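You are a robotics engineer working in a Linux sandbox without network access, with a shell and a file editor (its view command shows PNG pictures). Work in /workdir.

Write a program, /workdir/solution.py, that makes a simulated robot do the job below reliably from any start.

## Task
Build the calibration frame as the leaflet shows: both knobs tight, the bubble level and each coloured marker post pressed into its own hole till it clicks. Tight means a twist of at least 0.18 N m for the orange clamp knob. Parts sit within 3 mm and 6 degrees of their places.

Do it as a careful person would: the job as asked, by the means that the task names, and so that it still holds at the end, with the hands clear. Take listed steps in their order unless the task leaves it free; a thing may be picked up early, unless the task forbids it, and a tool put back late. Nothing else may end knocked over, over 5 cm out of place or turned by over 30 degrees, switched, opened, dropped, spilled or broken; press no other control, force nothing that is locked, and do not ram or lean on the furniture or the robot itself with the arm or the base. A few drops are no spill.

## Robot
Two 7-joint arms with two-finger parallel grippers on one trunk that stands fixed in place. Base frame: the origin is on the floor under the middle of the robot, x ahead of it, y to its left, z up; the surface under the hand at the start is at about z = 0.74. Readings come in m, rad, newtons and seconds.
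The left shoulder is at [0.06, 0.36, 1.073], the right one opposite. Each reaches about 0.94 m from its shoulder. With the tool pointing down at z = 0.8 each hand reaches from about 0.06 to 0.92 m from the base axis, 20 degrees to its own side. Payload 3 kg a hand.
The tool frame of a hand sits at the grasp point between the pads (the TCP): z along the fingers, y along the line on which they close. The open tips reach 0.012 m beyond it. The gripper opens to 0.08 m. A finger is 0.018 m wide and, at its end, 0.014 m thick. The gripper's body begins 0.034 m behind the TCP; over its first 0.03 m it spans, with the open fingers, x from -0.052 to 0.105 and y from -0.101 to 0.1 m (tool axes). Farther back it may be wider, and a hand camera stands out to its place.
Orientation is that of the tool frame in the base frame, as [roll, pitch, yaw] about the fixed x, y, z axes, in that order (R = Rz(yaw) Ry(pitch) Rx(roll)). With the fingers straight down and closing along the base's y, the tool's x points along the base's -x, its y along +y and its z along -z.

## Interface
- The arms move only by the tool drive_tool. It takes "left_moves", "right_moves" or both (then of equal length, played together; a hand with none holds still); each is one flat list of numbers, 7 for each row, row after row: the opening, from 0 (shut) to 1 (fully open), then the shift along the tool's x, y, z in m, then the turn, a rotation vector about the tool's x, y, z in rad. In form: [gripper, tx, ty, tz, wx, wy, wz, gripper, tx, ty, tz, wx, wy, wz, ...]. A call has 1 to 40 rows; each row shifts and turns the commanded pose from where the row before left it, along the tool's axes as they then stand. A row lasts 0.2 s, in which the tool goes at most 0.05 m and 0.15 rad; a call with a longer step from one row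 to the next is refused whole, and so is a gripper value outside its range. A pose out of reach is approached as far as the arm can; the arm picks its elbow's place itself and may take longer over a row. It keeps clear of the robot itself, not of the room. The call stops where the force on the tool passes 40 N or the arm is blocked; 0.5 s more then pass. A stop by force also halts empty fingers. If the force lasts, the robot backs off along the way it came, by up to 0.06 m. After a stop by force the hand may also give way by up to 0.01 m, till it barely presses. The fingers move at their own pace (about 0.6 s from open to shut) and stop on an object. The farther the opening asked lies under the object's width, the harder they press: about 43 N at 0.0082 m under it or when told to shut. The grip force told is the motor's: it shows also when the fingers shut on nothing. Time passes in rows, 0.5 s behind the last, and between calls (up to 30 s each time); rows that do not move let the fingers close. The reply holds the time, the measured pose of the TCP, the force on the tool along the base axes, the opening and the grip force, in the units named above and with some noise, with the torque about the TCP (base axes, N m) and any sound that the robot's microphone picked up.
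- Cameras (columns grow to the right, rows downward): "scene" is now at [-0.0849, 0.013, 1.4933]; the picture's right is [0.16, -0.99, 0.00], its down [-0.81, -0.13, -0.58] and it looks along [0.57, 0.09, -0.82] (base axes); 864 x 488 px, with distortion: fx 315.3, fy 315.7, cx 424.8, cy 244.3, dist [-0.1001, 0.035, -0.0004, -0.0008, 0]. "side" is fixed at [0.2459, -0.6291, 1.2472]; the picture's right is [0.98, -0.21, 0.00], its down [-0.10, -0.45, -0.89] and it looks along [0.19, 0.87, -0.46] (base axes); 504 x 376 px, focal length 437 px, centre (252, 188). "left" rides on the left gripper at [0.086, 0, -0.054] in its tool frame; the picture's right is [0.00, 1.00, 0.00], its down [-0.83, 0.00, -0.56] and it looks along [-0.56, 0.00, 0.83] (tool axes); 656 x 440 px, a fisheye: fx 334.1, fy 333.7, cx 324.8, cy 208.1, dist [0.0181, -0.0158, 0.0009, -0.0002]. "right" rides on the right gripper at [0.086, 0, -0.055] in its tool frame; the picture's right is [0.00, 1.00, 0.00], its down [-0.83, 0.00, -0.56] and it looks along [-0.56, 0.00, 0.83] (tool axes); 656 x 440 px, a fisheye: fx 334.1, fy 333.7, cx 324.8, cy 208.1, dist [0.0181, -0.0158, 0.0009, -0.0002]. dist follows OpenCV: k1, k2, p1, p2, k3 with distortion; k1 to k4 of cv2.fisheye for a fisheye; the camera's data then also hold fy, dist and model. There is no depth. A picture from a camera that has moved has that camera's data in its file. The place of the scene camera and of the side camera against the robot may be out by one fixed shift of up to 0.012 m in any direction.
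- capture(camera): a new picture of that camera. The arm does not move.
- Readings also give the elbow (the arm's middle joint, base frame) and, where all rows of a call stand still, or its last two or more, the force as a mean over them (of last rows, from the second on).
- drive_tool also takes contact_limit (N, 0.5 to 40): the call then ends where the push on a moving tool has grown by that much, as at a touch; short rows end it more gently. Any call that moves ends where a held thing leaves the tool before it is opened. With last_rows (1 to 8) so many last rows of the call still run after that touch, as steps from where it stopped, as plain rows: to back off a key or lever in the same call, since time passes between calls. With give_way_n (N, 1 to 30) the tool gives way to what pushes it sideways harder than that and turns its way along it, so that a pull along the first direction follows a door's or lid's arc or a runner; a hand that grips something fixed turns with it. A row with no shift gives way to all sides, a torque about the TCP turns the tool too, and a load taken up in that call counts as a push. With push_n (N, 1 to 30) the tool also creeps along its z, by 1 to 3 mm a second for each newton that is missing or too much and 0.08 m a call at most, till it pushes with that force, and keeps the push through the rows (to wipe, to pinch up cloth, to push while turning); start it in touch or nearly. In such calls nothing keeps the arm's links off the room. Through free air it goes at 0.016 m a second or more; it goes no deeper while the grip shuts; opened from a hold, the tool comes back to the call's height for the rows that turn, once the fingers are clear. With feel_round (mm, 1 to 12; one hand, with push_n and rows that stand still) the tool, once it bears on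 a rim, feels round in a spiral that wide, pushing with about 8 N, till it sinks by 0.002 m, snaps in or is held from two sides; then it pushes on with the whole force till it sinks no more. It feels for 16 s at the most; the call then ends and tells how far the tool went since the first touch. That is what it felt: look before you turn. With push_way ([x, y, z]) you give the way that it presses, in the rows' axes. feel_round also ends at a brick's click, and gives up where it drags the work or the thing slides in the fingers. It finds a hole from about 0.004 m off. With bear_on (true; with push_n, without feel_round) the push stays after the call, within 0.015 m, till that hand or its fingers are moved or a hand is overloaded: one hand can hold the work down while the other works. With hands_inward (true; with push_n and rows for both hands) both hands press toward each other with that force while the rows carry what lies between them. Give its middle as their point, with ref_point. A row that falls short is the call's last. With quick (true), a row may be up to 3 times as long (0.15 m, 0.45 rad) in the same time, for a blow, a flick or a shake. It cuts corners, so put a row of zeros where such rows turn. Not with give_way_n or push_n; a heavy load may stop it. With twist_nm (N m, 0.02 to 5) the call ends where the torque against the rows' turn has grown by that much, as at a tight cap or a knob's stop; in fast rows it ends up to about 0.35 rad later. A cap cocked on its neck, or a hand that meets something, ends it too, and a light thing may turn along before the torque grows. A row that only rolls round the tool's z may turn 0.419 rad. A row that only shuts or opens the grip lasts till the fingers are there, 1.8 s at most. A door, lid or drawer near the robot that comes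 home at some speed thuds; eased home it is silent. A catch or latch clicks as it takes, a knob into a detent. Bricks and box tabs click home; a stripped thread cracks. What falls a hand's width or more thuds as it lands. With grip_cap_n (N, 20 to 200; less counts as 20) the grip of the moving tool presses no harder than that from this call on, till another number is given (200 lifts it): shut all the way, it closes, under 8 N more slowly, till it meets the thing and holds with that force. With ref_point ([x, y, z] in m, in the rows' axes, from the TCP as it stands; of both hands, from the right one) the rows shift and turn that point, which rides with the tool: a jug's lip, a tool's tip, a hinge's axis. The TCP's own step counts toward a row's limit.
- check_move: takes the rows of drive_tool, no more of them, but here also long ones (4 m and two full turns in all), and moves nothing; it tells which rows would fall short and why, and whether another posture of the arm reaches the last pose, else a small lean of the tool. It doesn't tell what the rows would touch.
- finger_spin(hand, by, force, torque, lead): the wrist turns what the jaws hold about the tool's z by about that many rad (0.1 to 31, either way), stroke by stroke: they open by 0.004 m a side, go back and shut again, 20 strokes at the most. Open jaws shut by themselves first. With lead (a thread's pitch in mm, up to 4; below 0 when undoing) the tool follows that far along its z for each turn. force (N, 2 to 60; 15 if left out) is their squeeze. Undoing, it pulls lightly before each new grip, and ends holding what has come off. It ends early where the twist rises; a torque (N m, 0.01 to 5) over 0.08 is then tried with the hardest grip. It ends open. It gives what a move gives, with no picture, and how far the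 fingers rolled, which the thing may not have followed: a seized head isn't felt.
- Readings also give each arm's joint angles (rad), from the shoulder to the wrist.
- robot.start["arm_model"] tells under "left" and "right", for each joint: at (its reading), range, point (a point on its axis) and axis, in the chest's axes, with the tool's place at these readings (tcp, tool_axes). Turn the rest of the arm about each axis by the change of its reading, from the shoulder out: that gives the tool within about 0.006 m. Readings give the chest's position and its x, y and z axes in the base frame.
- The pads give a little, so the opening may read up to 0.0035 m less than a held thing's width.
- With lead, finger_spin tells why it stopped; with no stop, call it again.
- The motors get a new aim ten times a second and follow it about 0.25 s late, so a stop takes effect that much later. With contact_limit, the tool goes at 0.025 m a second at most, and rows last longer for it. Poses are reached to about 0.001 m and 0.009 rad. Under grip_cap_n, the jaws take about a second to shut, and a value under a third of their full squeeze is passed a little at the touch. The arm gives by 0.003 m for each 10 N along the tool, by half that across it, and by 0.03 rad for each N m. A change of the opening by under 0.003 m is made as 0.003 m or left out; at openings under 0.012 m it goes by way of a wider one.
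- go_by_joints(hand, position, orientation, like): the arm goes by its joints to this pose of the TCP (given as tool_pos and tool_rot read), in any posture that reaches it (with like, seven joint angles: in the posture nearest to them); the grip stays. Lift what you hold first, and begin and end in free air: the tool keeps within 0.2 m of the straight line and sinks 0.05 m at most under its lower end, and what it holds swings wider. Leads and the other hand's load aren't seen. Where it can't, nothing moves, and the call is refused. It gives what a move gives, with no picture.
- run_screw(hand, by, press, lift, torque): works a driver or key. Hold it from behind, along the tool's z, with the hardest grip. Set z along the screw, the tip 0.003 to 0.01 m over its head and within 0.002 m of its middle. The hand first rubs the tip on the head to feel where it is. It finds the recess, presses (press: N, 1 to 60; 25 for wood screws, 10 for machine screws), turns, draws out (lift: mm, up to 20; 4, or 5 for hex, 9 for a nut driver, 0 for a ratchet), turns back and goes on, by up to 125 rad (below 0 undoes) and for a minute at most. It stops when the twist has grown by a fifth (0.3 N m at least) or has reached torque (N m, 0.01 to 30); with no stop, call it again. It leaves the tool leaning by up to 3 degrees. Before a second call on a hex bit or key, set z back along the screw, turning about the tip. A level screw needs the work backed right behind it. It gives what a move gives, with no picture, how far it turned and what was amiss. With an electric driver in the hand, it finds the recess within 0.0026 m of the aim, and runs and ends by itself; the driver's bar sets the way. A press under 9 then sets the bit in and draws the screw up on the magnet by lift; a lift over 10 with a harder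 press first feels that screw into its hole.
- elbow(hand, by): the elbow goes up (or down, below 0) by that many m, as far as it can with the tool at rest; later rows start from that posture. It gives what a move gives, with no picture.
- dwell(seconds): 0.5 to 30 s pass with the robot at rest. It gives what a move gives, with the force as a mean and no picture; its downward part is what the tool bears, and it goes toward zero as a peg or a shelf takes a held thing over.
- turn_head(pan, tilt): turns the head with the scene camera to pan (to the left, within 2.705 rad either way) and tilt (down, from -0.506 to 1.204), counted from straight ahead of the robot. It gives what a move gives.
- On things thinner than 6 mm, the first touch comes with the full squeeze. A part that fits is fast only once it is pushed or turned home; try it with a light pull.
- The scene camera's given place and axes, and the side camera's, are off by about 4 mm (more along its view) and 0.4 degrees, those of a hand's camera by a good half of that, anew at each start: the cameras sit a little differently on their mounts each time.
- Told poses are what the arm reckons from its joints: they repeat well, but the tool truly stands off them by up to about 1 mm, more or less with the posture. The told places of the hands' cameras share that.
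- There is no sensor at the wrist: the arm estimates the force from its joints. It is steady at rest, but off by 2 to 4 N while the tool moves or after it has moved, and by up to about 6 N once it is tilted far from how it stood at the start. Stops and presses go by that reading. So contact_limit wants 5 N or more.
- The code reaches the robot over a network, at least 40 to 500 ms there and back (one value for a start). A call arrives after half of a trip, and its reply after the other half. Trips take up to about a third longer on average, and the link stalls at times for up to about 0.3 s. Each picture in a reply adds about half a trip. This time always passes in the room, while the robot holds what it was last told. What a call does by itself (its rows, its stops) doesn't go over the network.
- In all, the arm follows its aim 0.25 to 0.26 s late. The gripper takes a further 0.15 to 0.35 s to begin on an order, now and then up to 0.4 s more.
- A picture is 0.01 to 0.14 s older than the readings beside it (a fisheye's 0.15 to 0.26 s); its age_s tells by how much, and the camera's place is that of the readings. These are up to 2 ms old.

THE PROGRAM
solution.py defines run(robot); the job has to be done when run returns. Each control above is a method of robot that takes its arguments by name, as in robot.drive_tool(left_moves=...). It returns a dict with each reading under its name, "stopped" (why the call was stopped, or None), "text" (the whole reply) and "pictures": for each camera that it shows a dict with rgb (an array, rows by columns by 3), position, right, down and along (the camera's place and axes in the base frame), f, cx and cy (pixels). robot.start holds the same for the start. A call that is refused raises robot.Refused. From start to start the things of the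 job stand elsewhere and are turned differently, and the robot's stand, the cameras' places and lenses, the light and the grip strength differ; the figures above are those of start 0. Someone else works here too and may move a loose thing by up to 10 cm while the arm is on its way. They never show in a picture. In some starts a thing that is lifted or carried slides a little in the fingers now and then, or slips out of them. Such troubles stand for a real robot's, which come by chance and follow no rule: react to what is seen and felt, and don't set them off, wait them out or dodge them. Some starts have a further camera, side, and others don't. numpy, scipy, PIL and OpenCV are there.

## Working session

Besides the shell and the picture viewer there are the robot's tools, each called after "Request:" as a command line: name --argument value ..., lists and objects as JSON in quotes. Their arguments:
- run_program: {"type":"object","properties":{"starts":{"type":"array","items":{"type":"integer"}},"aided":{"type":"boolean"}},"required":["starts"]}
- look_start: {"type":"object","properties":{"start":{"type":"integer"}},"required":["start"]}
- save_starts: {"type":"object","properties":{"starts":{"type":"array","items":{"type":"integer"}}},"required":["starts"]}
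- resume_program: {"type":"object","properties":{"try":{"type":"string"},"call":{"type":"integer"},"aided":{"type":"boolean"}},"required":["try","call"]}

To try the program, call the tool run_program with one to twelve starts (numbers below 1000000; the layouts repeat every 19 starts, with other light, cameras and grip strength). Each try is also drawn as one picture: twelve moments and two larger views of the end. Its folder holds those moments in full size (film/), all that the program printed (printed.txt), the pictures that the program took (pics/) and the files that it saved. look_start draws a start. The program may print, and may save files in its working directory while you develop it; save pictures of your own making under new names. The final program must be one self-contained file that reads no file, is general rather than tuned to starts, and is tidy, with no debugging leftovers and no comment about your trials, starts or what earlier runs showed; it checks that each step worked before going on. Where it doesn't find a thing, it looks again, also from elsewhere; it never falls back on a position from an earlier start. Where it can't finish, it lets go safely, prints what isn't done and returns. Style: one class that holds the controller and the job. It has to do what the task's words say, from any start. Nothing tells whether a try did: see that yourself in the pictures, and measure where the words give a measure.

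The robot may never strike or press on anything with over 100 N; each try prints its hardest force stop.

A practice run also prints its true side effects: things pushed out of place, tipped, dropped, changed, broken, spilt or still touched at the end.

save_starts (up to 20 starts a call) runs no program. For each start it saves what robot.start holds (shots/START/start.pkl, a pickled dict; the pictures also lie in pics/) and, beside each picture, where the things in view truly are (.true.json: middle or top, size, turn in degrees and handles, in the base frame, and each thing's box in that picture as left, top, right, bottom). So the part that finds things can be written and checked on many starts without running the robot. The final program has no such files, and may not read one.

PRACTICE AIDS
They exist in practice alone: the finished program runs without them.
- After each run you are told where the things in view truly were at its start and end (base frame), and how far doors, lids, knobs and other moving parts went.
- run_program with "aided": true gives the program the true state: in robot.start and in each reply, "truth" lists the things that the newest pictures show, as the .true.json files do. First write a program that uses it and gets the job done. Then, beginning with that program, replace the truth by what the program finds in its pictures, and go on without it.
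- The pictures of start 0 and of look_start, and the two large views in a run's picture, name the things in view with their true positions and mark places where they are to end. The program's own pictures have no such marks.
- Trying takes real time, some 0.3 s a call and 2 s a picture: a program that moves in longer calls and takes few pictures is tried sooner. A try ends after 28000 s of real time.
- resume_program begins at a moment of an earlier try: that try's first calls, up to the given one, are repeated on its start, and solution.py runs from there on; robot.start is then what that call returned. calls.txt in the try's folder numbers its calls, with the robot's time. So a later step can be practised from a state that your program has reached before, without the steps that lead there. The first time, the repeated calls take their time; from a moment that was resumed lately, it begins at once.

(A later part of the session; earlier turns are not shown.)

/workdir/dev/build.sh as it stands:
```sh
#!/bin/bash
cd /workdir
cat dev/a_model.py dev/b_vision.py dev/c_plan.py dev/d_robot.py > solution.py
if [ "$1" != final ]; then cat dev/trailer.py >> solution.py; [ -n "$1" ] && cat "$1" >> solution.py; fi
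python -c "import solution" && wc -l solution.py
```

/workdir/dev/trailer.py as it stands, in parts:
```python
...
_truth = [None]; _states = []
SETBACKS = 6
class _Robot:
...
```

```bash
cd /workdir; sed -i 's/^SETBACKS = 6$/SETBACKS = 10/' dev/trailer.py; dev/build.sh
```

```text
1933 solution.py
```

Request:
run_program --starts '[100,101,102,103,104,105,106,107]'

```text
start 100: the program ran to its end; ended at 1477 s after 757 calls; force stops 0; side effects: none; picture: runs/041_start100/film.png
truly, at the start (base frame, m): steel corner piece middle [0.657, 0.186, 0.758], turned -172.0 degrees; long frame arm middle [0.505, 0.391, 0.753], turned 174.0 degrees; short frame arm middle [0.615, 0.306, 0.753], turned 163.0 degrees; orange clamp knob middle [0.573, -0.12, 0.746], turned -9.0 degrees; orange clamp knob middle [0.463, 0.039, 0.746], turned -74.0 degrees; bubble level middle [0.394, 0.069, 0.75], turned 7.0 degrees; yellow marker post middle [0.45, -0.055, 0.748], turned 42.0 degrees; red marker post middle [0.497, -0.18, 0.791], turned 180.0 degrees; green marker post middle [0.54, 0.063, 0.748], turned -31.0 degrees; blue marker post middle [0.593, -0.18, 0.797], turned -180.0 degrees; white marker post middle [0.641, -0.18, 0.785], turned -180.0 degrees; calibration frame leaflet middle [0.855, 0.116, 0.873], turned -96.0 degrees
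truly, at the end (base frame, m): steel corner piece middle [0.509, 0.19, 0.759], turned 105.0 degrees; long frame arm middle [0.511, 0.298, 0.753], turned 106.0 degrees; short frame arm middle [0.45, 0.143, 0.753], turned -165.0 degrees; orange clamp knob middle [0.48, 0.151, 0.772], turned -69.0 degrees; orange clamp knob middle [0.529, 0.235, 0.772], turned -120.0 degrees; bubble level middle [0.546, 0.169, 0.764], turned 38.0 degrees; yellow marker post middle [0.5, 0.337, 0.791], turned -52.0 degrees; red marker post middle [0.394, 0.127, 0.803], turned 97.0 degrees; green marker post middle [0.432, 0.138, 0.785], turned -90.0 degrees; blue marker post middle [0.486, 0.388, 0.809], turned -87.0 degrees; white marker post middle [0.513, 0.289, 0.797], turned -179.0 degrees; white spacer middle [0.445, -0.53, 0.753], turned -90.0 degrees; white spacer middle [0.445, -0.475, 0.753], turned -90.0 degrees; battery pack middle [0.535, -0.5, 0.751], turned -90.0 degrees; gear motor middle [0.535, -0.623, 0.752], turned 90.0 degrees
Setback: the left hand got stuck on its way.
calls 757 pics 85 sim 1477 real 2410 cpu 134 asides 1

start 101: the program ran to its end; ended at 2847 s after 1687 calls; force stops 0; side effects: none; picture: runs/041_start101/film.png
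truly, at the start (base frame, m): steel corner piece middle [0.639, 0.14, 0.758], turned -51.0 degrees; long frame arm middle [0.776, 0.39, 0.753], turned 52.0 degrees; short frame arm middle [0.804, 0.184, 0.753], turned 123.0 degrees; orange clamp knob middle [0.699, -0.051, 0.746], turned -180.0 degrees; orange clamp knob middle [0.815, -0.099, 0.746], turned 84.0 degrees; bubble level middle [0.678, 0.014, 0.75], turned 127.0 degrees; yellow marker post middle [0.71, -0.171, 0.748], turned 155.0 degrees; red marker post middle [0.647, -0.23, 0.791], turned 180.0 degrees; green marker post middle [0.838, 0.053, 0.748], turned 93.0 degrees; blue marker post middle [0.743, -0.23, 0.797], turned 180.0 degrees; white marker post middle [0.791, -0.23, 0.785], turned 180.0 degrees; white spacer middle [0.595, -0.525, 0.753], turned -90.0 degrees
truly, at the end (base frame, m): steel corner piece middle [0.584, 0.161, 0.759], turned -75.0 degrees; long frame arm middle [0.582, 0.053, 0.753], turned -75.0 degrees; short frame arm middle [0.642, 0.209, 0.753], turned 15.0 degrees; orange clamp knob middle [0.613, 0.2, 0.772], turned 179.0 degrees; orange clamp knob middle [0.564, 0.116, 0.772], turned 20.0 degrees; bubble level middle [0.546, 0.183, 0.764], turned 142.0 degrees; yellow marker post middle [0.592, 0.014, 0.791], turned -67.0 degrees; red marker post middle [0.699, 0.224, 0.803], turned 90.0 degrees; green marker post middle [0.66, 0.213, 0.785], turned 25.0 degrees; blue marker post middle [0.607, -0.037, 0.809], turned -151.0 degrees; white marker post middle [0.579, 0.062, 0.797], turned -165.0 degrees
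Setback: the short arm slipped out of the fingers.
Setback: the green post slipped out of the fingers.
Setback: the green post does not show on its seat.
Setback: the green post does not show on its seat.
Setback: the green post does not show on its seat.
Setback: the green post does not show on its seat.
Setback: the green post does not show on its seat.
Setback: the left hand got stuck on its way.
Setback: the red post does not show on its seat.
Setback: the yellow post slipped out of the fingers.
calls 1687 pics 219 sim 2847 real 3833 cpu 329 asides 5

start 102: the program ran to its end; ended at 1687 s after 727 calls; force stops 0; side effects: none; picture: runs/041_start102/film.png
truly, at the start (base frame, m): steel corner piece middle [0.605, 0.124, 0.758], turned 84.0 degrees; long frame arm middle [0.574, 0.416, 0.753], turned -150.0 degrees; short frame arm middle [0.628, 0.257, 0.753], turned 4.0 degrees; orange clamp knob middle [0.5, 0.16, 0.746], turned 52.0 degrees; orange clamp knob middle [0.647, -0.046, 0.746], turned 85.0 degrees; bubble level middle [0.437, -0.258, 0.75], turned -63.0 degrees; yellow marker post middle [0.488, 0.077, 0.748], turned -16.0 degrees; red marker post middle [0.547, -0.18, 0.791], turned 180.0 degrees; green marker post middle [0.556, -0.018, 0.748], turned 32.0 degrees; blue marker post middle [0.643, -0.18, 0.797], turned -180.0 degrees; white marker post middle [0.691, -0.18, 0.785], turned -180.0 degrees; white spacer middle [0.495, -0.475, 0.753], turned -90.0 degrees; calibration frame leaflet middle [0.892, 0.189, 0.873], turned -80.0 degrees; battery pack middle [0.585, -0.5, 0.751], turned -90.0 degrees; motor board middle [0.675, -0.5, 0.749], turned -90.0 degrees
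truly, at the end (base frame, m): steel corner piece middle [0.635, 0.141, 0.759], turned -61.0 degrees; long frame arm middle [0.658, 0.034, 0.753], turned -61.0 degrees; short frame arm middle [0.681, 0.199, 0.753], turned 28.0 degrees; orange clamp knob middle [0.654, 0.186, 0.772], turned 51.0 degrees; orange clamp knob middle [0.627, 0.092, 0.772], turned 87.0 degrees; bubble level middle [0.513, -0.103, 0.75], turned -71.0 degrees; yellow marker post middle [0.488, 0.077, 0.748], turned -16.0 degrees; red marker post middle [0.547, -0.18, 0.791], turned 180.0 degrees; green marker post middle [0.556, -0.018, 0.748], turned 32.0 degrees; blue marker post middle [0.643, -0.18, 0.797], turned -180.0 degrees; white marker post middle [0.691, -0.18, 0.785], turned -180.0 degrees; white spacer middle [0.495, -0.53, 0.753], turned -90.0 degrees; white spacer middle [0.495, -0.475, 0.753], turned -90.0 degrees
Setback: the right jaws did not shut on the part as planned.
Setback: the level slipped out of the fingers.
Setback: the level is not to be seen.
Setback: the level is not to be seen.
Setback: the level is not to be seen.
Setback: the level is not to be seen.
Setback: the level is not to be seen.
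Setback: the level is not to be seen.
Setback: the level is not to be seen.
Setback: the level is not to be seen.
Setback: the level is not to be seen.
Not done: the level is not fitted; the green post is not fitted; the red post is not fitted; the yellow post i
calls 727 pics 133 sim 1687 real 2484 cpu 297 asides 0

start 103: the program ran to its end; ended at 1507 s after 837 calls; force stops 0; side effects: none; picture: runs/041_start103/film.png
truly, at the start (base frame, m): steel corner piece middle [0.594, 0.12, 0.758], turned 74.0 degrees; long frame arm middle [0.68, 0.448, 0.753], turned 105.0 degrees; short frame arm middle [0.495, 0.305, 0.753], turned 32.0 degrees; orange clamp knob middle [0.532, -0.047, 0.746], turned -165.0 degrees; orange clamp knob middle [0.47, 0.154, 0.746], turned 30.0 degrees; bubble level middle [0.679, -0.018, 0.75], turned -30.0 degrees; yellow marker post middle [0.479, 0.081, 0.748], turned 124.0 degrees; red marker post middle [0.547, -0.18, 0.791], turned 180.0 degrees; green marker post middle [0.633, -0.081, 0.748], turned 174.0 degrees; blue marker post middle [0.643, -0.18, 0.797], turned 180.0 degrees; white marker post middle [0.691, -0.18, 0.785], turned 180.0 degrees; calibration frame leaflet middle [0.846, 0.145, 0.873], turned -88.0 degrees; motor board middle [0.675, -0.5, 0.749], turned -90.0 degrees; battery pack middle [0.585, -0.5, 0.751], turned -90.0 degrees
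truly, at the end (base frame, m): steel corner piece middle [0.57, 0.207, 0.759], turned -74.0 degrees; long frame arm middle [0.569, 0.098, 0.753], turned -74.0 degrees; short frame arm middle [0.628, 0.254, 0.753], turned 15.0 degrees; orange clamp knob middle [0.551, 0.161, 0.772], turned 137.0 degrees; orange clamp knob middle [0.599, 0.246, 0.772], turned 74.0 degrees; bubble level middle [0.532, 0.228, 0.764], turned -45.0 degrees; yellow marker post middle [0.58, 0.059, 0.791], turned 91.0 degrees; red marker post middle [0.684, 0.269, 0.803], turned 166.0 degrees; green marker post middle [0.646, 0.259, 0.785], turned -65.0 degrees; blue marker post middle [0.595, 0.008, 0.809], turned -149.0 degrees; white marker post middle [0.566, 0.107, 0.797], turned -165.0 degrees; white spacer middle [0.495, -0.53, 0.753], turned -90.0 degrees; white spacer middle [0.495, -0.475, 0.753], turned -90.0 degrees
Setback: the green post slipped out of the fingers.
calls 837 pics 91 sim 1507 real 2337 cpu 128 asides 2

start 104: the program ran to its end; ended at 1608 s after 871 calls; force stops 0; side effects: none; picture: runs/041_start104/film.png
truly, at the start (base frame, m): steel corner piece middle [0.703, 0.021, 0.758], turned -94.0 degrees; long frame arm middle [0.799, 0.193, 0.753], turned -148.0 degrees; short frame arm middle [0.672, 0.383, 0.753], turned 116.0 degrees; orange clamp knob middle [0.537, 0.007, 0.746], turned -105.0 degrees; orange clamp knob middle [0.826, -0.041, 0.746], turned 118.0 degrees; bubble level middle [0.804, -0.222, 0.75], turned -65.0 degrees; yellow marker post middle [0.812, -0.111, 0.748], turned 41.0 degrees; red marker post middle [0.647, -0.28, 0.791], turned 180.0 degrees; green marker post middle [0.668, -0.343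, 0.748], turned 96.0 degrees; blue marker post middle [0.743, -0.28, 0.797], turned 180.0 degrees; white marker post middle [0.791, -0.28, 0.785], turned 180.0 degrees; white spacer middle [0.595, -0.575, 0.753], turned -90.0 degrees
truly, at the end (base frame, m): steel corner piece middle [0.635, 0.009, 0.759], turned 120.0 degrees; long frame arm middle [0.611, 0.115, 0.753], turned 119.0 degrees; short frame arm middle [0.591, -0.052, 0.753], turned -150.0 degrees; orange clamp knob middle [0.617, -0.037, 0.772], turned -129.0 degrees; orange clamp knob middle [0.642, 0.058, 0.772], turned 98.0 degrees; bubble level middle [0.677, -0.002, 0.764], turned -35.0 degrees; yellow marker post middle [0.592, 0.151, 0.791], turned -64.0 degrees; red marker post middle [0.54, -0.081, 0.803], turned -168.0 degrees; green marker post middle [0.575, -0.061, 0.785], turned -96.0 degrees; blue marker post middle [0.566, 0.197, 0.809], turned -142.0 degrees; white marker post middle [0.616, 0.107, 0.797], turned -136.0 degrees
Setback: the short arm is not where it was.
calls 871 pics 96 sim 1608 real 2470 cpu 130 asides 4

start 105: the program ran to its end; ended at 1211 s after 672 calls; force stops 1, the hardest at 40 N; side effects: none; picture: runs/041_start105/film.png
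truly, at the start (base frame, m): steel corner piece middle [0.592, -0.007, 0.758], turned -172.0 degrees; long frame arm middle [0.687, 0.249, 0.753], turned 73.0 degrees; short frame arm middle [0.487, 0.176, 0.753], turned -157.0 degrees; orange clamp knob middle [0.67, -0.175, 0.746], turned -10.0 degrees; orange clamp knob middle [0.491, -0.059, 0.746], turned 173.0 degrees; bubble level middle [0.723, -0.092, 0.75], turned -44.0 degrees; yellow marker post middle [0.743, -0.261, 0.748], turned 107.0 degrees; red marker post middle [0.547, -0.33, 0.791], turned 180.0 degrees; green marker post middle [0.492, -0.174, 0.748], turned 172.0 degrees; blue marker post middle [0.643, -0.33, 0.797], turned -180.0 degrees; white marker post middle [0.691, -0.33, 0.785], turned -180.0 degrees; white spacer middle [0.495, -0.625, 0.753], turned -90.0 degrees; battery pack middle [0.585, -0.65, 0.751], turned -90.0 degrees; motor board middle [0.675, -0.65, 0.749], turned -90.0 degrees; white spacer middle [0.495, -0.68, 0.753], turned -90.0 degrees
truly, at the end (base frame, m): steel corner piece middle [0.629, -0.036, 0.759], turned 121.0 degrees; long frame arm middle [0.601, 0.069, 0.753], turned 121.0 degrees; short frame arm middle [0.586, -0.098, 0.753], turned -148.0 degrees; orange clamp knob middle [0.612, -0.082, 0.772], turned -17.0 degrees; orange clamp knob middle [0.635, 0.013, 0.772], turned 98.0 degrees; bubble level middle [0.671, -0.046, 0.764], turned -28.0 degrees; yellow marker post middle [0.581, 0.104, 0.791], turned -78.0 degrees; red marker post middle [0.536, -0.129, 0.803], turned -163.0 degrees; green marker post middle [0.57, -0.108, 0.785], turned -85.0 degrees; blue marker post middle [0.553, 0.149, 0.809], turned -134.0 degrees; white marker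 post middle [0.606, 0.061, 0.797], turned -148.0 degrees; white spacer middle [0.495, -0.625, 0.753], turned -90.0 degrees; white spacer middle [0.495, -0.68, 0.753], turned -90.0 degrees
calls 672 pics 71 sim 1211 real 2058 cpu 100 asides 1

start 106: the program ran to its end; ended at 1414 s after 740 calls; force stops 0; side effects: none; picture: runs/041_start106/film.png
truly, at the start (base frame, m): steel corner piece middle [0.749, 0.132, 0.758], turned -86.0 degrees; long frame arm middle [0.688, 0.357, 0.753], turned -167.0 degrees; short frame arm middle [0.781, 0.276, 0.753], turned -170.0 degrees; orange clamp knob middle [0.676, -0.046, 0.746], turned -116.0 degrees; orange clamp knob middle [0.623, 0.002, 0.746], turned -170.0 degrees; bubble level middle [0.573, -0.107, 0.75], turned 126.0 degrees; yellow marker post middle [0.6, 0.079, 0.748], turned 82.0 degrees; red marker post middle [0.647, -0.23, 0.791], turned 180.0 degrees; green marker post middle [0.787, 0.017, 0.748], turned -93.0 degrees; blue marker post middle [0.743, -0.23, 0.797], turned 180.0 degrees; white marker post middle [0.791, -0.23, 0.785], turned 180.0 degrees; white spacer middle [0.595, -0.525, 0.753], turned -90.0 degrees; battery pack middle [0.685, -0.55, 0.751], turned -90.0 degrees; white spacer middle [0.595, -0.58, 0.753], turned -90.0 degrees; motor board middle [0.775, -0.55, 0.749], turned -90.0 degrees; calibration frame leaflet middle [0.994, -0.068, 0.873], turned -95.0 degrees
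truly, at the end (base frame, m): steel corner piece middle [0.593, 0.148, 0.759], turned -91.0 degrees; long frame arm middle [0.562, 0.044, 0.753], turned -90.0 degrees; short frame arm middle [0.662, 0.177, 0.753], turned -1.0 degrees; orange clamp knob middle [0.632, 0.178, 0.772], turned -112.0 degrees; orange clamp knob middle [0.562, 0.109, 0.772], turned 90.0 degrees; bubble level middle [0.563, 0.178, 0.764], turned 156.0 degrees; yellow marker post middle [0.562, 0.004, 0.791], turned -73.0 degrees; red marker post middle [0.72, 0.177, 0.803], turned -120.0 degrees; green marker post middle [0.68, 0.177, 0.785], turned -63.0 degrees; blue marker post middle [0.562, -0.049, 0.809], turned -150.0 degrees; white marker post middle [0.562, 0.054, 0.797], turned 180.0 degrees
Setback: the left jaws did not shut on the part as planned.
calls 740 pics 82 sim 1414 real 2271 cpu 128 asides 2

start 107: the program ran to its end; ended at 1279 s after 688 calls; force stops 0; side effects: none; picture: runs/041_start107/film.png
truly, at the start (base frame, m): steel corner piece middle [0.54, 0.066, 0.758], turned 174.0 degrees; long frame arm middle [0.494, 0.399, 0.753], turned -113.0 degrees; short frame arm middle [0.634, 0.319, 0.753], turned -96.0 degrees; orange clamp knob middle [0.654, 0.047, 0.746], turned -146.0 degrees; orange clamp knob middle [0.736, -0.176, 0.746], turned 153.0 degrees; bubble level middle [0.48, -0.063, 0.75], turned -120.0 degrees; yellow marker post middle [0.45, 0.209, 0.748], turned 53.0 degrees; red marker post middle [0.497, -0.13, 0.791], turned 180.0 degrees; green marker post middle [0.641, 0.165, 0.748], turned 84.0 degrees; blue marker post middle [0.593, -0.13, 0.797], turned 180.0 degrees; white marker post middle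 [0.641, -0.13, 0.785], turned 180.0 degrees; white spacer middle [0.445, -0.425, 0.753], turned -90.0 degrees; battery pack middle [0.535, -0.45, 0.751], turned -90.0 degrees; motor board middle [0.625, -0.45, 0.749], turned -90.0 degrees; calibration frame leaflet middle [0.831, 0.248, 0.873], turned -89.0 degrees; white spacer middle [0.445, -0.48, 0.753], turned -90.0 degrees
truly, at the end (base frame, m): steel corner piece middle [0.514, 0.048, 0.759], turned 88.0 degrees; long frame arm middle [0.547, 0.151, 0.753], turned 88.0 degrees; short frame arm middle [0.444, 0.019, 0.753], turned 179.0 degrees; orange clamp knob middle [0.546, 0.085, 0.772], turned 131.0 degrees; orange clamp knob middle [0.475, 0.019, 0.772], turned -157.0 degrees; bubble level middle [0.543, 0.016, 0.764], turned -105.0 degrees; yellow marker post middle [0.549, 0.191, 0.791], turned 91.0 degrees; red marker post middle [0.386, 0.02, 0.803], turned 149.0 degrees; green marker post middle [0.426, 0.019, 0.785], turned 100.0 degrees; blue marker post middle [0.55, 0.244, 0.809], turned 164.0 degrees; white marker post middle [0.547, 0.141, 0.797], turned -152.0 degrees; white spacer middle [0.445, -0.48, 0.753], turned -90.0 degrees; white spacer middle [0.445, -0.425, 0.753], turned -90.0 degrees; gear motor middle [0.535, -0.573, 0.752], turned 90.0 degrees; battery pack middle [0.535, -0.45, 0.751], turned -90.0 degrees
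calls 688 pics 70 sim 1279 real 2131 cpu 100 asides 0
```

```bash
cd /workdir; for s in 100 102 103 104 106; do echo "== $s"; grep -v "fit p" runs/041_start$s/log.txt | grep -B5 -m2 "#####" | cut -c1-200; done; grep -B4 -A3 "   !.*\(force\|stopped\)" runs/041_start105/log.txt | grep -v "heard" | grep -B4 -A3 "40" | cut -c1-220 | head -20
```

```text
== 100
589  lower(left,0.7978) -> 0.0019  z=59.7 F=[-0.6, -0.7, 0.3] o=7.5 g=35.0
   ! 593 ['heard: snap']
594  press(left,24) -> None  z=58.4 F=[-0.8, -0.5, 0.0] o=7.5 g=34.7
596 1204s  confirm(yellow post,left)
598 1205s take(blue post,plan(1.1 left left w0.008))
##### 601 Setback: the left hand got stuck on its way.
== 102
249  close_on(left,<[653.6, 185.7, 781.0] y149 t0>,.) -> None  z=40.6 F=[-0.4, -0.3, 0.0] o=26.6 g=29.9
  tw 1 1 1
301 746s  confirm(second knob,left)
308 757s take(level,plan(2.0 right right w0.026))
319   lower(right,0.7652,0.0050,[0.0, -0.0, 1.0]) -> 0.0003  z=25.5 F=[0.3, -1.7, 1.1] o=41.8 g=0.0
##### 321 Setback: the right jaws did not shut on the part as planned.
--
361 855s take(level,plan(2.0 right right w0.026))
371   lower(right,0.7653,0.0050,[-0.0, 0.0, 1.0]) -> -0.0006  z=24.7 F=[-1.5, -1.1, 2.1] o=40.0 g=0.1
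373  close_on(right,<[527.0, -291.8, 765.3] y-120 t0>,.) -> None  z=24.6 F=[-0.3, -0.2, 2.2] o=24.8 g=29.4
374 904s fit_held(level)
   ! 376 ['heard: thud', 'stopped in row 13 (right hand): the held thing left the tool']
##### 376 Setback: the level slipped out of the fingers.
== 103
389 853s  hand_over()
      held p35 green post 0.63 [-0.9, 0.0, 0.1] [-0.0, 0.6, 0.0]
400   measure_load(.,.) -> 0.0013 
413 894s fit_held(green post)
   ! 414 ['stopped in row 3 (left hand): the held thing left the tool']
##### 414 Setback: the green post slipped out of the fingers.
== 104
82  lower(left,0.7700) -> 0.0239  z=53.9 F=[1.9, 0.1, -1.5] o=25.6 g=39.9
   ! 83 ['the left tool went since the first touch: [0.0007, -0.002, -0.0229]', 'stopped in row 10 (left hand): it sank and bears again, or is held from two sides']
84  lower(left,0.7700) -> 0.0009  z=30.9 F=[-1.2, -0.5, -0.8] o=25.6 g=39.7
86 172s  confirm(long arm,left)
88 173s take(short arm,plan(0.4 left left w0.026))
##### 95 Setback: the short arm is not where it was.
== 106
   ! 128 ['the left tool went since the first touch: [-0.0005, 0.0002, -0.0086]', 'stopped in row 10 (left hand): it sank and bears again, or is held from two sides']
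129  lower(left,0.7668) -> 0.0006  z=27.4 F=[-1.6, 1.3, 1.4] o=25.8 g=27.7
131 246s  confirm(short arm,left)
133 247s take(first knob,plan(0.2 left left w0.0274))
141   lower(left,0.7542,0.0050,[0.0, 0.0, 1.0]) -> 0.0005  z=14.7 F=[-1.1, 1.8, 2.2] o=39.5 g=0.1
##### 143 Setback: the left jaws did not shut on the part as planned.
      fit p27 corner+long a+short  0.82 [-0.0, -0.1, 0.0] [0.0, -0.0, 0.1]
251   lower(right,0.7821,0.0050,[0.0015, 0.0005, 1.0]) -> 0.0002  z=42.3 F=[1.5, 0.8, -1.4] o=41.4 g=0.1
253  close_on(right,<[613.5, -83.3, 782.1] y-73 t0>,.) -> None  z=42.1 F=[4.1, 0.4, -1.1] o=26.6 g=34.8
  tw 1
   ! 280 ['stopped in row 36 (right hand): the force on the tool passed its limit at 40 N (the readings are from after the stop)']
  tw 1 1
302 714s  confirm(second knob,right)
      fit p28 corner+long a+short  0.81 [-1.5, -0.7, 0.1] [0.0, -0.0, -0.5]
```

```bash
cd /workdir; grep -n "#####" runs/041_start101/log.txt | cut -c1-100; a=$(grep -n "green post does not show" runs/041_start101/log.txt | head -1 | cut -d: -f1); sed -n "$((a-34)),$((a+12))p" runs/041_start101/log.txt | cut -c1-170
```

```text
30:##### 102 Setback: the short arm slipped out of the fingers.
129:##### 465 Setback: the green post slipped out of the fingers.
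153:##### 588 Setback: the green post does not show on its seat.
188:##### 735 Setback: the green post does not show on its seat.
220:##### 881 Setback: the green post does not show on its seat.
244:##### 1005 Setback: the green post does not show on its seat.
268:##### 1128 Setback: the green post does not show on its seat.
291:##### 1233 Setback: the left hand got stuck on its way.
319:##### 1344 Setback: the red post does not show on its seat.
328:##### 1396 Setback: the yellow post slipped out of the fingers.
451 939s  confirm(level,left)
      fit p48 corner+long a+short  0.86 [-0.0, 0.4, -0.1] [-0.0, 0.0, -0.1]
      fit p48 level 0.46 [0.3, -0.5, 0.0] [-0.0, -0.0, 0.0]
453 940s set_aside(green post)
453 940s  take(green post,plan(6.0 left left w0.058))
      fit p49 green  0.86 [-0.8, -2.2, -0.0] [0.0, -0.0, -1.3]
461    lower(left,0.7563,0.0050,[0.0001, 0.0003, 1.0]) -> 0.0003  z=16.6 F=[-2.5, 1.5, 0.9] o=71.7 g=0.1
463   close_on(left,<[831.7, 52.9, 756.3] y-18 t45>,.) -> None  z=16.1 F=[-1.6, 1.0, 1.3] o=55.9 g=34.1
464 958s  put_down(<[720.0, 20.0, 746.8] y-45 t87>,plan(6.0 left left w0.058))
   ! 465 ['stopped in row 10 (left hand): the held thing left the tool']
##### 465 Setback: the green post slipped out of the fingers.
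465 961s free_hands()
468 965s survey()
505 1027s take(green post,plan(2.6 right left w0.0146))
      fit p60 green  0.78 [-0.0, 0.3, -0.1] [0.0, 0.0, -0.8]
513   lower(right,0.7534,0.0050,[0.0, 0.0, 1.0]) -> -0.0003  z=13.1 F=[2.4, 1.1, 0.1] o=28.7 g=0.0
514  close_on(right,<[734.2, 30.9, 753.4] y114 t0>,.) -> None  z=12.9 F=[2.3, 1.0, -0.1] o=13.8 g=33.9
515 1058s  hand_over()
      held p61 green post 0.70 [-0.8, 0.0, -2.2] [-0.0, 2.5, 0.1]
527   measure_load(.,.) -> 0.0046 
540 1101s fit_held(green post)
      held p63 green post 0.85 [-1.3, -0.7, 7.6] [0.1, -6.1, 0.0]
544  measure_load(.) -> 0.0140 
      fit p63 short  0.79 [-0.0, -0.8, 0.1] [0.0, -0.0, 0.1]
      pin p64 green post 0.81 [0.7, 0.2, -0.3] at [-5.8, -0.6, 59.0] tilt 0.9 []
      fit p64 short  0.77 [-0.1, 0.6, 0.0] [-0.0, 0.0, -0.0]
556  lower(left,0.8155) -> 0.0040  z=79.5 F=[0.3, 1.3, 1.5] o=17.5 g=34.0
567  press(left,24) -> None  z=78.0 F=[-0.2, 0.6, 3.5] o=17.3 g=34.0
569 1131s  press_from_above(green post,left)
572   lower(left,0.8263) -> 0.0000  z=86.3 F=[1.2, 1.0, 1.2] o=0.0 g=24.6
584   press(left,30) -> None  z=70.2 F=[-0.1, 0.7, 0.6] o=0.0 g=25.2
586 1149s  confirm(green post,left)
      fit p65 short  0.77 [-0.1, -0.1, 0.0] [0.0, -0.0, 0.1]
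      fit p65 green  0.01 [-3.2, 1.8, -0.0] [-0.0, 0.0, -0.0]
##### 588 Setback: the green post does not show on its seat.
588 1150s free_hands()
591 1154s survey()
628 1214s set_aside(green post)
628 1214s  take(green post,plan(3.4 left left w0.019))
      fit p76 green  0.51 [-1.5, -0.5, -0.0] [-0.0, -0.0, 0.2]
      fit p76 green  0.51 [7.2, -0.6, -0.1] [-0.0, -0.0, -4.0]
      fit p76 green  0.52 [3.0, -0.9, -0.0] [-0.0, -0.0, 13.1]
      fit p76 green  0.28 [3.2, -1.0, -0.0] [-0.0, -0.0, 15.5]
637    lower(left,0.7557,0.0050,[-0.0, 0.0002, 1.0]) -> -0.0005  z=15.2 F=[0.3, 0.9, -0.5] o=32.8 g=0.0
639   close_on(left,<[678.2, 141.0, 755.7] y10 t15>,.) -> None  z=15.2 F=[0.6, -0.1, 0.5] o=17.4 g=34.0
640 1248s  put_down(<[740.0, -40.0, 746.8] y90 t87>,plan(3.4 left left w0.019))
647   lower(left,0.7551) -> -0.0001  z=15.0 F=[-0.2, 1.3, 1.1] o=17.4 g=34.1
```

```bash
cd /workdir; ls; ls dev; wc -l dev/[abcd]_*.py; ls runs | tail -20
```

```text
dev
pics
runs
shots
solution.py
start0
truth.txt
a_model.py
b_vision.py
bak7
base.py
build.sh
c.py
c_plan.py
cam.py
d_robot.py
ed.py
g1.py
g2.py
g3.py
g4.py
geo.py
layouts.py
m_arm.py
m_chaos.py
m_knob.py
m_play.py
m_posts.py
m_res.py
par1.pkl
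par2.pkl
par3.pkl
s.py
t1.py
t10.py
t11.py
t12.py
t13.py
t14.py
t15.py
t16.py
t17.py
t18.py
t19.py
t2.py
t20.py
t21.py
t22.py
t23.py
t24.py
t25.py
t26.py
t27.py
t28.py
t29.py
t3.py
t30.py
t31.py
t32.py
t4.py
t5.py
t6.py
t7.py
t8.py
t9.py
tools.py
trailer.py
v.py
z.py
  386 dev/a_model.py
  508 dev/b_vision.py
  338 dev/c_plan.py
  610 dev/d_robot.py
 1842 total
036_start26
037_start17
037_start18
037_start19
037_start21
037_start22
037_start24
037_start26
037_start27
038_start27
039_start21
040_start22
041_start100
041_start101
041_start102
041_start103
041_start104
041_start105
041_start106
041_start107
```

```bash
cd /workdir; cat dev/a_model.py
```

```text
"""Builds the calibration frame: corner piece, two arms, two knobs, bubble level and five posts.

The hand cameras find every part by fitting a model of it to their pictures. The corner piece is
put where both arms can work on the whole frame, and the parts follow in the leaflet's order.
Lengths are in metres, angles in radians, and poses are 4 x 4 matrices.
"""
from collections import namedtuple
from contextlib import suppress
from functools import lru_cache
from itertools import product
from types import SimpleNamespace

import cv2
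import numpy as np
from scipy.ndimage import distance_transform_edt, gaussian_filter1d
from scipy.spatial import cKDTree
from scipy.spatial.transform import Rotation

TABLE = 0.74
HANDS = ("left", "right")
SIDE = {"left": 1, "right": -1}
OTHER = {"left": "right", "right": "left"}
EX, EY, EZ = np.eye(3)
SAME = np.eye(4)
DOWN = np.diag([-1.0, 1.0, -1.0, 1.0])


def changed(record, **values):
    return SimpleNamespace(**vars(record) | values)


def without(poses, name):
    return {other: frame for other, frame in poses.items() if other != name}


# ---------------------------------------------------------------- poses

def pose(place=(0, 0, 0), turn=(0, 0, 0)):
    """A pose from a place and either a rotation vector or a matrix of axes."""
    out = np.eye(4)
    turn = np.asarray(turn, float)
    out[:3, :3] = turn if turn.ndim == 2 else cv2.Rodrigues(turn)[0]
    out[:3, 3] = place
    return out


def flat(x, y, z, yaw=0.0):
    """Level poses; the arguments may be arrays."""
    x, y, z, yaw = np.broadcast_arrays(x, y, z, yaw)
    out = np.tile(SAME, x.shape + (1, 1))
    out[..., 0, 0] = out[..., 1, 1] = np.cos(yaw)
    out[..., 0, 1], out[..., 1, 0] = -np.sin(yaw), np.sin(yaw)
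    out[..., :3, 3] = np.stack([x, y, z], -1)
    return out


def inverse(frames):
    return np.linalg.inv(frames)


def moved(frames, shift):
    out = frames.copy()
    out[..., :3, 3] += shift
    return out


def carry(frames, points):
    """Points given in one or many frames, in the axes those frames are given in."""
    points = np.asarray(points, float)
    origins = frames[..., :3, 3] if points.ndim == 1 else frames[..., None, :3, 3]
    return points @ np.swapaxes(frames[..., :3, :3], -1, -2) + origins


def turn_of(frame):
    return Rotation.from_matrix(frame[:3, :3]).as_rotvec()


def yaw_of(frames):
    return np.arctan2(frames[..., 1, 0], frames[..., 0, 0])


def is_upright(frame):
    return frame[2, 2] > 0.7


def norm(vectors):
    return np.sqrt(np.square(vectors).sum(-1))


def unit(vectors):
    return vectors / (norm(vectors)[..., None] + 1e-12)


def wrap(angle):
    return (angle + np.pi) % (2 * np.pi) - np.pi


def gap_between(first, second):
    """How far two poses are apart, with a turn counted at a finger's length."""
    return norm(first[:3, 3] - second[:3, 3]) + 0.04 * norm(turn_of(inverse(first) @ second))


def ramp(value, zero, one):
    return np.clip((value - zero) / (one - zero), 0, 1)


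def grid(*axes):
    return np.stack(np.meshgrid(*axes, indexing="ij"), -1).reshape(-1, len(axes))


def spokes(count, first=0.0, last=2 * np.pi):
    angles = first + (np.arange(count) + 0.5) * (last - first) / count
    return np.stack([np.cos(angles), np.sin(angles), 0 * angles], 1)


# ---------------------------------------------------------------- solids

Solid = namedtuple("Solid", "kind centre half colour")
ROUND_AXES = {"box": 0, "rod": 2, "ball": 3}


def box(x, y, z, colour=None):
    limits = np.sort([x, y, z], axis=1)
    return Solid("box", limits.mean(1), np.diff(limits)[:, 0] / 2, colour)


def rod(radius, low, high, colour=None, x=0.0, y=0.0):
    half = np.array([radius, radius, (high - low) / 2])
    return Solid("rod", np.array([x, y, (low + high) / 2]), half, colour)


def ball(radius, z, colour=None):
    return Solid("ball", z * EZ, np.full(3, radius), colour)


def span(solid, eye, rays, grow):
    """Where the rays from the eye enter and leave the solid; they miss it if not near < far."""
    start, half, axes = eye - solid.centre, solid.half + grow, ROUND_AXES[solid.kind]
    rays = np.where(np.abs(rays) < 1e-9, 1e-9, rays)
    low, high = (-half - start) / rays, (half - start) / rays
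    near, far = np.minimum(low, high).max(-1), np.maximum(low, high).min(-1)
    if axes:
        rays, start = rays[..., :axes], start[:axes]
        a, b = (rays * rays).sum(-1), rays @ start
        root = np.sqrt(np.maximum(b * b - a * (start @ start - half[0] ** 2), 0))
        near, far = np.maximum(near, (-b - root) / a), np.minimum(far, (-b + root) / a)
    return near, far


def hidden(points, eye, blockers, grow=0.0015):
    """Which points lie behind one of the (pose, solids) blockers as seen from the eye."""
    out = np.zeros(points.shape[:-1], bool)
    for frame, solids in blockers:
        start, rays = (eye - frame[:3, 3]) @ frame[:3, :3], (points - eye) @ frame[:3, :3]
        for solid in solids:
            near, far = span(solid, start, rays, grow)
            out |= (near < far) & (near < 1) & (near > 0)
    return out


def distance(solid, points):
    """Distance of points from the solid, zero inside it."""
    offset = np.abs(points - solid.centre)
    if solid.kind == "ball":
        return np.maximum(norm(offset) - solid.half[0], 0)
    if solid.kind == "rod":
        offset = np.stack([norm(offset[..., :2]), offset[..., 2]], -1)
    return norm(np.maximum(offset - solid.half[-offset.shape[-1]:], 0))


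def skin(solid, pitch, grow=0.0):
    """Points on the surface of the solid."""
    half, axes = solid.half + grow, ROUND_AXES[solid.kind]
    points = grid(*(np.linspace(-h, h, int(2 * h / pitch) + 2) for h in half))
    points = points[np.isclose(np.abs(points), half).any(1)]
    if axes:
        points[:, :axes] = unit(points[:, :axes]) * np.abs(points[:, :axes]).max(1, keepdims=True)
    return points + solid.centre


# ---------------------------------------------------------------- the kit

Mark = namedtuple("Mark", "colour points along outward")
Probe = namedtuple("Probe", "colour points test")
Shape = namedtuple("Shape", "solids marks probes rests")

PLATE, SOCKET_TOP, BAR_TOP, STUD_TOP = 0.014, 0.022, 0.026, 0.037
DOWEL, STUD, BAR_START, BAR_HALF = 0.037, 0.069, 0.024, 0.013
HUB, WHEEL, KNOB_HEIGHT, LEVEL_HEIGHT = 0.004, 0.0274, 0.013, 0.020
PITCH, THREAD, TIGHT = 0.001, 0.006, 0.18
PIN, COLLAR, BALL = 0.0095, 0.026, 0.0095
RACK_TOP, RACK_HOLES = 0.014, 0.048 * np.arange(-2, 3)
ARMS = {"long arm": (0.245, 0.0), "short arm": (0.175, np.pi / 2)}
KNOBS = {"first knob": "long arm", "second knob": "short arm"}
POSTS = {"green post": ("short arm", 0.118, 0.058), "red post": ("short arm", 0.158, 0.093),
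         "yellow post": ("long arm", 0.175, 0.070), "white post": ("long arm", 0.125, 0.081),
         "blue post": ("long arm", 0.228, 0.106)}
STEPS = (("long arm",), ("short arm",), tuple(KNOBS), ("level",), ("green post", "red post"),
         ("yellow post", "blue post", "white post"))
PARTS = sum(STEPS, ())
LEAFLETS = ("leaflet", "other leaflet")


def circle(colour, centre, radius, directions, side=1):
    """A level arc with the colour inside it, or outside it if side is -1."""
    return Mark(colour, centre + radius * directions, np.cross(EZ, directions), side * directions)


def line(colour, start, end, outward):
    """A straight edge with the colour on the side away from outward."""
    start, end = np.array(start, float), np.array(end, float)
    count = int(np.clip(norm(end - start) / 0.003, 3, 30))
    points = start + np.linspace(0.06, 0.94, count)[:, None] * (end - start)
    return Mark(colour, points, np.tile(unit(end - start), (count, 1)), np.tile(outward, (count, 1)))


def outline(colour, corners, z):
    corners = np.array([(x, y, z) for x, y in corners])
    return [line(colour, a, b, np.cross(unit(b - a), EZ)) for a, b in zip(corners, np.roll(corners, -1, 0))]


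def patch(colour, points):
    """Points that have to show the colour."""
    return Probe(colour, np.array(points, float)[:, None], "has")


def halo(colour, marks, every, gap):
    """Places beside the edges that must not show the colour both at their top and on the table."""
    points = np.vstack([(mark.points + gap * mark.outward)[every // 3::every] for mark in marks])
    return Probe(colour, np.stack([points, points * (1, 1, 0)], 1), "lacks")


def colour_of(post):
    return post.split()[0]


def by_ball(post):
    """Whether a post's stem is too short for the pads."""
    return POSTS[post][2] < 0.066


def corner_shape():
    solids = [box((-0.025, 0.086), (-0.025, 0.025), (0, PLATE)), box((-0.025, 0.025), (0.025, 0.086), (0, PLATE)),
              box((0.025, 0.0375), (0.025, 0.0375), (0, PLATE)), rod(0.0185, PLATE, SOCKET_TOP)]
    for x, y in np.eye(2):
        solids += [rod(0.003, PLATE, SOCKET_TOP, None, x * DOWEL, y * DOWEL),
                   rod(0.003, PLATE, STUD_TOP, None, x * STUD, y * STUD)]
    marks = outline("grey", [(-0.025, -0.025), (0.086, -0.025), (0.086, 0.025), (0.05, 0.025),
                             (0.025, 0.05), (0.025, 0.086), (-0.025, 0.086)], PLATE)
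    leg = grid((0.019, 0.05, 0.08, -0.019), (0.019, -0.019), [PLATE])
    probes = [patch("grey", np.vstack([leg, leg[2:6, [1, 0, 2]]])), halo("grey", marks, 8, 0.006)]
    return Shape(solids, marks, probes, [SAME])


def arm_shape(name):
    end, wide = ARMS[name][0], (-BAR_HALF, BAR_HALF)
    feet = (0.095, end - 0.007)
    solids = [box((BAR_START, end), wide, (PLATE, BAR_TOP), "black")]
    solids += [box((x - 0.006, x + 0.006), wide, (0, PLATE), "black") for x in feet]
    marks, rings = [], []
    for post, (arm, x, _) in POSTS.items():
        if arm == name:
            centre = np.array([x, 0, BAR_TOP])
            ends = np.vstack([spokes(8, -0.8, 0.8), -spokes(8, -0.8, 0.8)])
            marks += [circle("bright", centre, 0.0084, spokes(28), -1), circle("bright", centre, 0.0107, ends)]
            rings.append(patch(colour_of(post), centre + 0.0095 * spokes(6)))
    bar = grid(np.roll(np.linspace(BAR_START + 0.006, end - 0.004, 7), -2), (-0.007, 0.007), [0.02])
    sides = outline("black", [(BAR_START, -BAR_HALF), (end, -BAR_HALF), (end, BAR_HALF), (BAR_START, BAR_HALF)], BAR_TOP)
    rests = [SAME, *(pose(BAR_HALF * EZ, roll * EX) for roll in (-np.pi / 2, np.pi / 2)), pose(BAR_TOP * EZ, np.pi * EX)]
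    soles = grid(np.add.outer(feet, (-0.004, 0.004)).ravel(), (-0.0105, 0.0105), [0.002])
    probes = [patch("black", bar), halo("black", sides, 5, 0.006), patch("dark", soles)]
    return Shape(solids, marks, probes + rings, rests)


def post_shape(name):
    length, colour = POSTS[name][2], colour_of(name)
    solids = [rod(0.0073, PIN, COLLAR, colour), rod(0.004, COLLAR, length - 2 * BALL + 0.001, colour),
              ball(BALL, length - BALL, "grey"), rod(0.0028, 0, PIN)]
    body = np.r_[0.018, 0.013, 0.023, np.linspace(0.03, length - 0.024, 3)]
    around = 0.016 * spokes(6) + (COLLAR + length - 2 * BALL) / 2 * EZ
    probes = [patch(colour, body[:, None] * EZ), patch("grey", (length - BALL) * EZ + 0.005 * spokes(4)),
              Probe(colour.replace("white", "grey"), around[:, None], "lacks")]
    slope = (BALL - 0.0073) / (length - BALL - PIN)
    return Shape(solids, [], probes, [pose((0.0073 - slope * PIN) * EZ, (np.pi / 2 - slope) * EY)])


def knob_shape():
    top = KNOB_HEIGHT * EZ
    probes = [patch("orange", top + 0.009 * spokes(8)), halo("orange", [circle("", top, WHEEL / 2, spokes(8))], 1, 0.005)]
    solids = [rod(WHEEL / 2, HUB, KNOB_HEIGHT, "orange"), rod(0.009, 0, HUB)]
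    return Shape(solids, [circle("black", top, 0.0031, spokes(12))], probes, [SAME])


def level_shape():
    vial = circle("lime", LEVEL_HEIGHT * EZ, 0.0105, spokes(36))
    probes = [patch("lime", LEVEL_HEIGHT * EZ + 0.007 * spokes(8)), halo("lime", [vial], 4, 0.005)]
    return Shape([rod(0.013, 0, LEVEL_HEIGHT)], [vial], probes, [SAME])


def rack_shape():
    sides = outline("wood", [(-0.128, -0.019), (0.128, -0.019), (0.128, 0.019), (-0.128, 0.019)], RACK_TOP)
    probes = [patch("wood", grid((0.024, -0.122, -0.072, 0.072, 0.122), (-0.012, 0.012), [RACK_TOP])),
              halo("wood", sides, 6, 0.006)]
    return Shape([box((-0.128, 0.128), (-0.019, 0.019), (0, RACK_TOP), "wood")], [], probes, [SAME])


def leaflet_shape():
    """The sheet stands along z of its own frame and rests leaning back."""
    marks = [line("grey", (0, y, 0), (0, y + 0.14, 0), -EZ) for y in (-0.21, -0.07, 0.07)]
    marks += [line("grey", (0, y, 0), (0, y, 0.12), np.sign(y) * EY) for y in (-0.21, 0.21)]
    foot = grid([0], np.roll(np.linspace(-0.2, 0.2, 11), 6), [0.01])
    flank = grid([0], (-0.2, 0.2), (0.01, 0.04, 0.07))
    before = foot - (0.007, 0, 0.02)
    probes = [Probe("grey", np.stack([foot, before], 1), "step"), patch("table", before),
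              Probe("grey", np.stack([flank, flank * (1, 1.11, 1)], 1), "step")]
    return Shape([box((0, 0.004), (-0.21, 0.21), (0, 0.33))], marks, probes, [pose(turn=0.61 * EY)])


def pads_shape():
    """The edges of the dark pads of a wide open hand, in the tool's frame turned upside down."""
    marks = []
    for side in (-1, 1):
        flip = np.array([1, side, 1])
        for start, end, outward in (((-0.009, 0.0491, 0.004), (-0.009, 0.049, -0.008), EY),
                                    ((0.007, 0.0483, 0.0052), (-0.006, 0.0483, 0.0052), EY),
                                    ((-0.009, 0.043, -0.0095), (-0.009, 0.048, -0.0095), -EZ)):
            marks.append(line("dark", flip * start, flip * end, flip * outward))
    return Shape([], marks, [], [])


SHAPES = {"corner": corner_shape(), "level": level_shape(), "rack": rack_shape(), "pads": pads_shape(),
          **{name: arm_shape(name) for name in ARMS}, **{name: knob_shape() for name in KNOBS},
          **{name: post_shape(name) for name in POSTS}, **{name: leaflet_shape() for name in LEAFLETS}}


@lru_cache(None)
def cloud(name, pitch=0.005):
    return np.vstack([skin(solid, pitch) for solid in SHAPES[name].solids])


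@lru_cache(None)
def middle_of(name):
    return cloud(name).mean(0) if name in ARMS or name == "corner" else cloud(name).mean(0) * EZ


def base_of(name):
    """The part that this one is fitted to."""
    return POSTS[name][0] if name in POSTS else "corner"


def seat_of(name):
    """Where a part belongs, in the frame of the part it is fitted to."""
    if name in ARMS:
        return flat(0, 0, 0, ARMS[name][1])
    if name in POSTS:
        return pose((POSTS[name][1], 0, BAR_TOP - PIN))
    if name in KNOBS:
        return seat_of(KNOBS[name]) @ pose((STUD, 0, BAR_TOP))
    return pose(PLATE * EZ)


def assembled(corner, names=PARTS):
    """The poses of the corner piece and of these parts once they are fitted."""
    poses = {"corner": corner}
    for name in PARTS:
        poses[name] = poses[base_of(name)] @ seat_of(name)
    return {name: poses[name] for name in ("corner", *names)}


PAD = 0.0035 * EZ


def finger_solids(opening):
    solids = []
    for side in (-1, 1):
        gap = side * opening / 2
        solids += [box((-0.009, 0.009), (gap, gap + side * 0.014), (-0.005, 0.012)),
                   box((-0.01, 0.01), (gap + side * 0.008, gap + side * 0.021), (-0.015, -0.005)),
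                   box((-0.011, 0.011), (gap + side * 0.011, gap + side * 0.027), (-0.034, -0.015))]
    return solids


PALM = [box((-0.021, 0.021), (-0.104, 0.104), (-0.05, -0.034)), box((-0.031, 0.031), (-0.104, 0.104), (-0.125, -0.05)),
        box((-0.053, -0.02), (-0.019, 0.019), (-0.083, -0.043)), box((-0.047, 0.047), (-0.09, 0.09), (-0.165, -0.105)),
        rod(0.055, -0.3, -0.165)]
CAMERA = [box((0.07, 0.112), (-0.017, 0.017), (-0.082, -0.046)), box((0.025, 0.08), (-0.006, 0.006), (-0.098, -0.066))]
```

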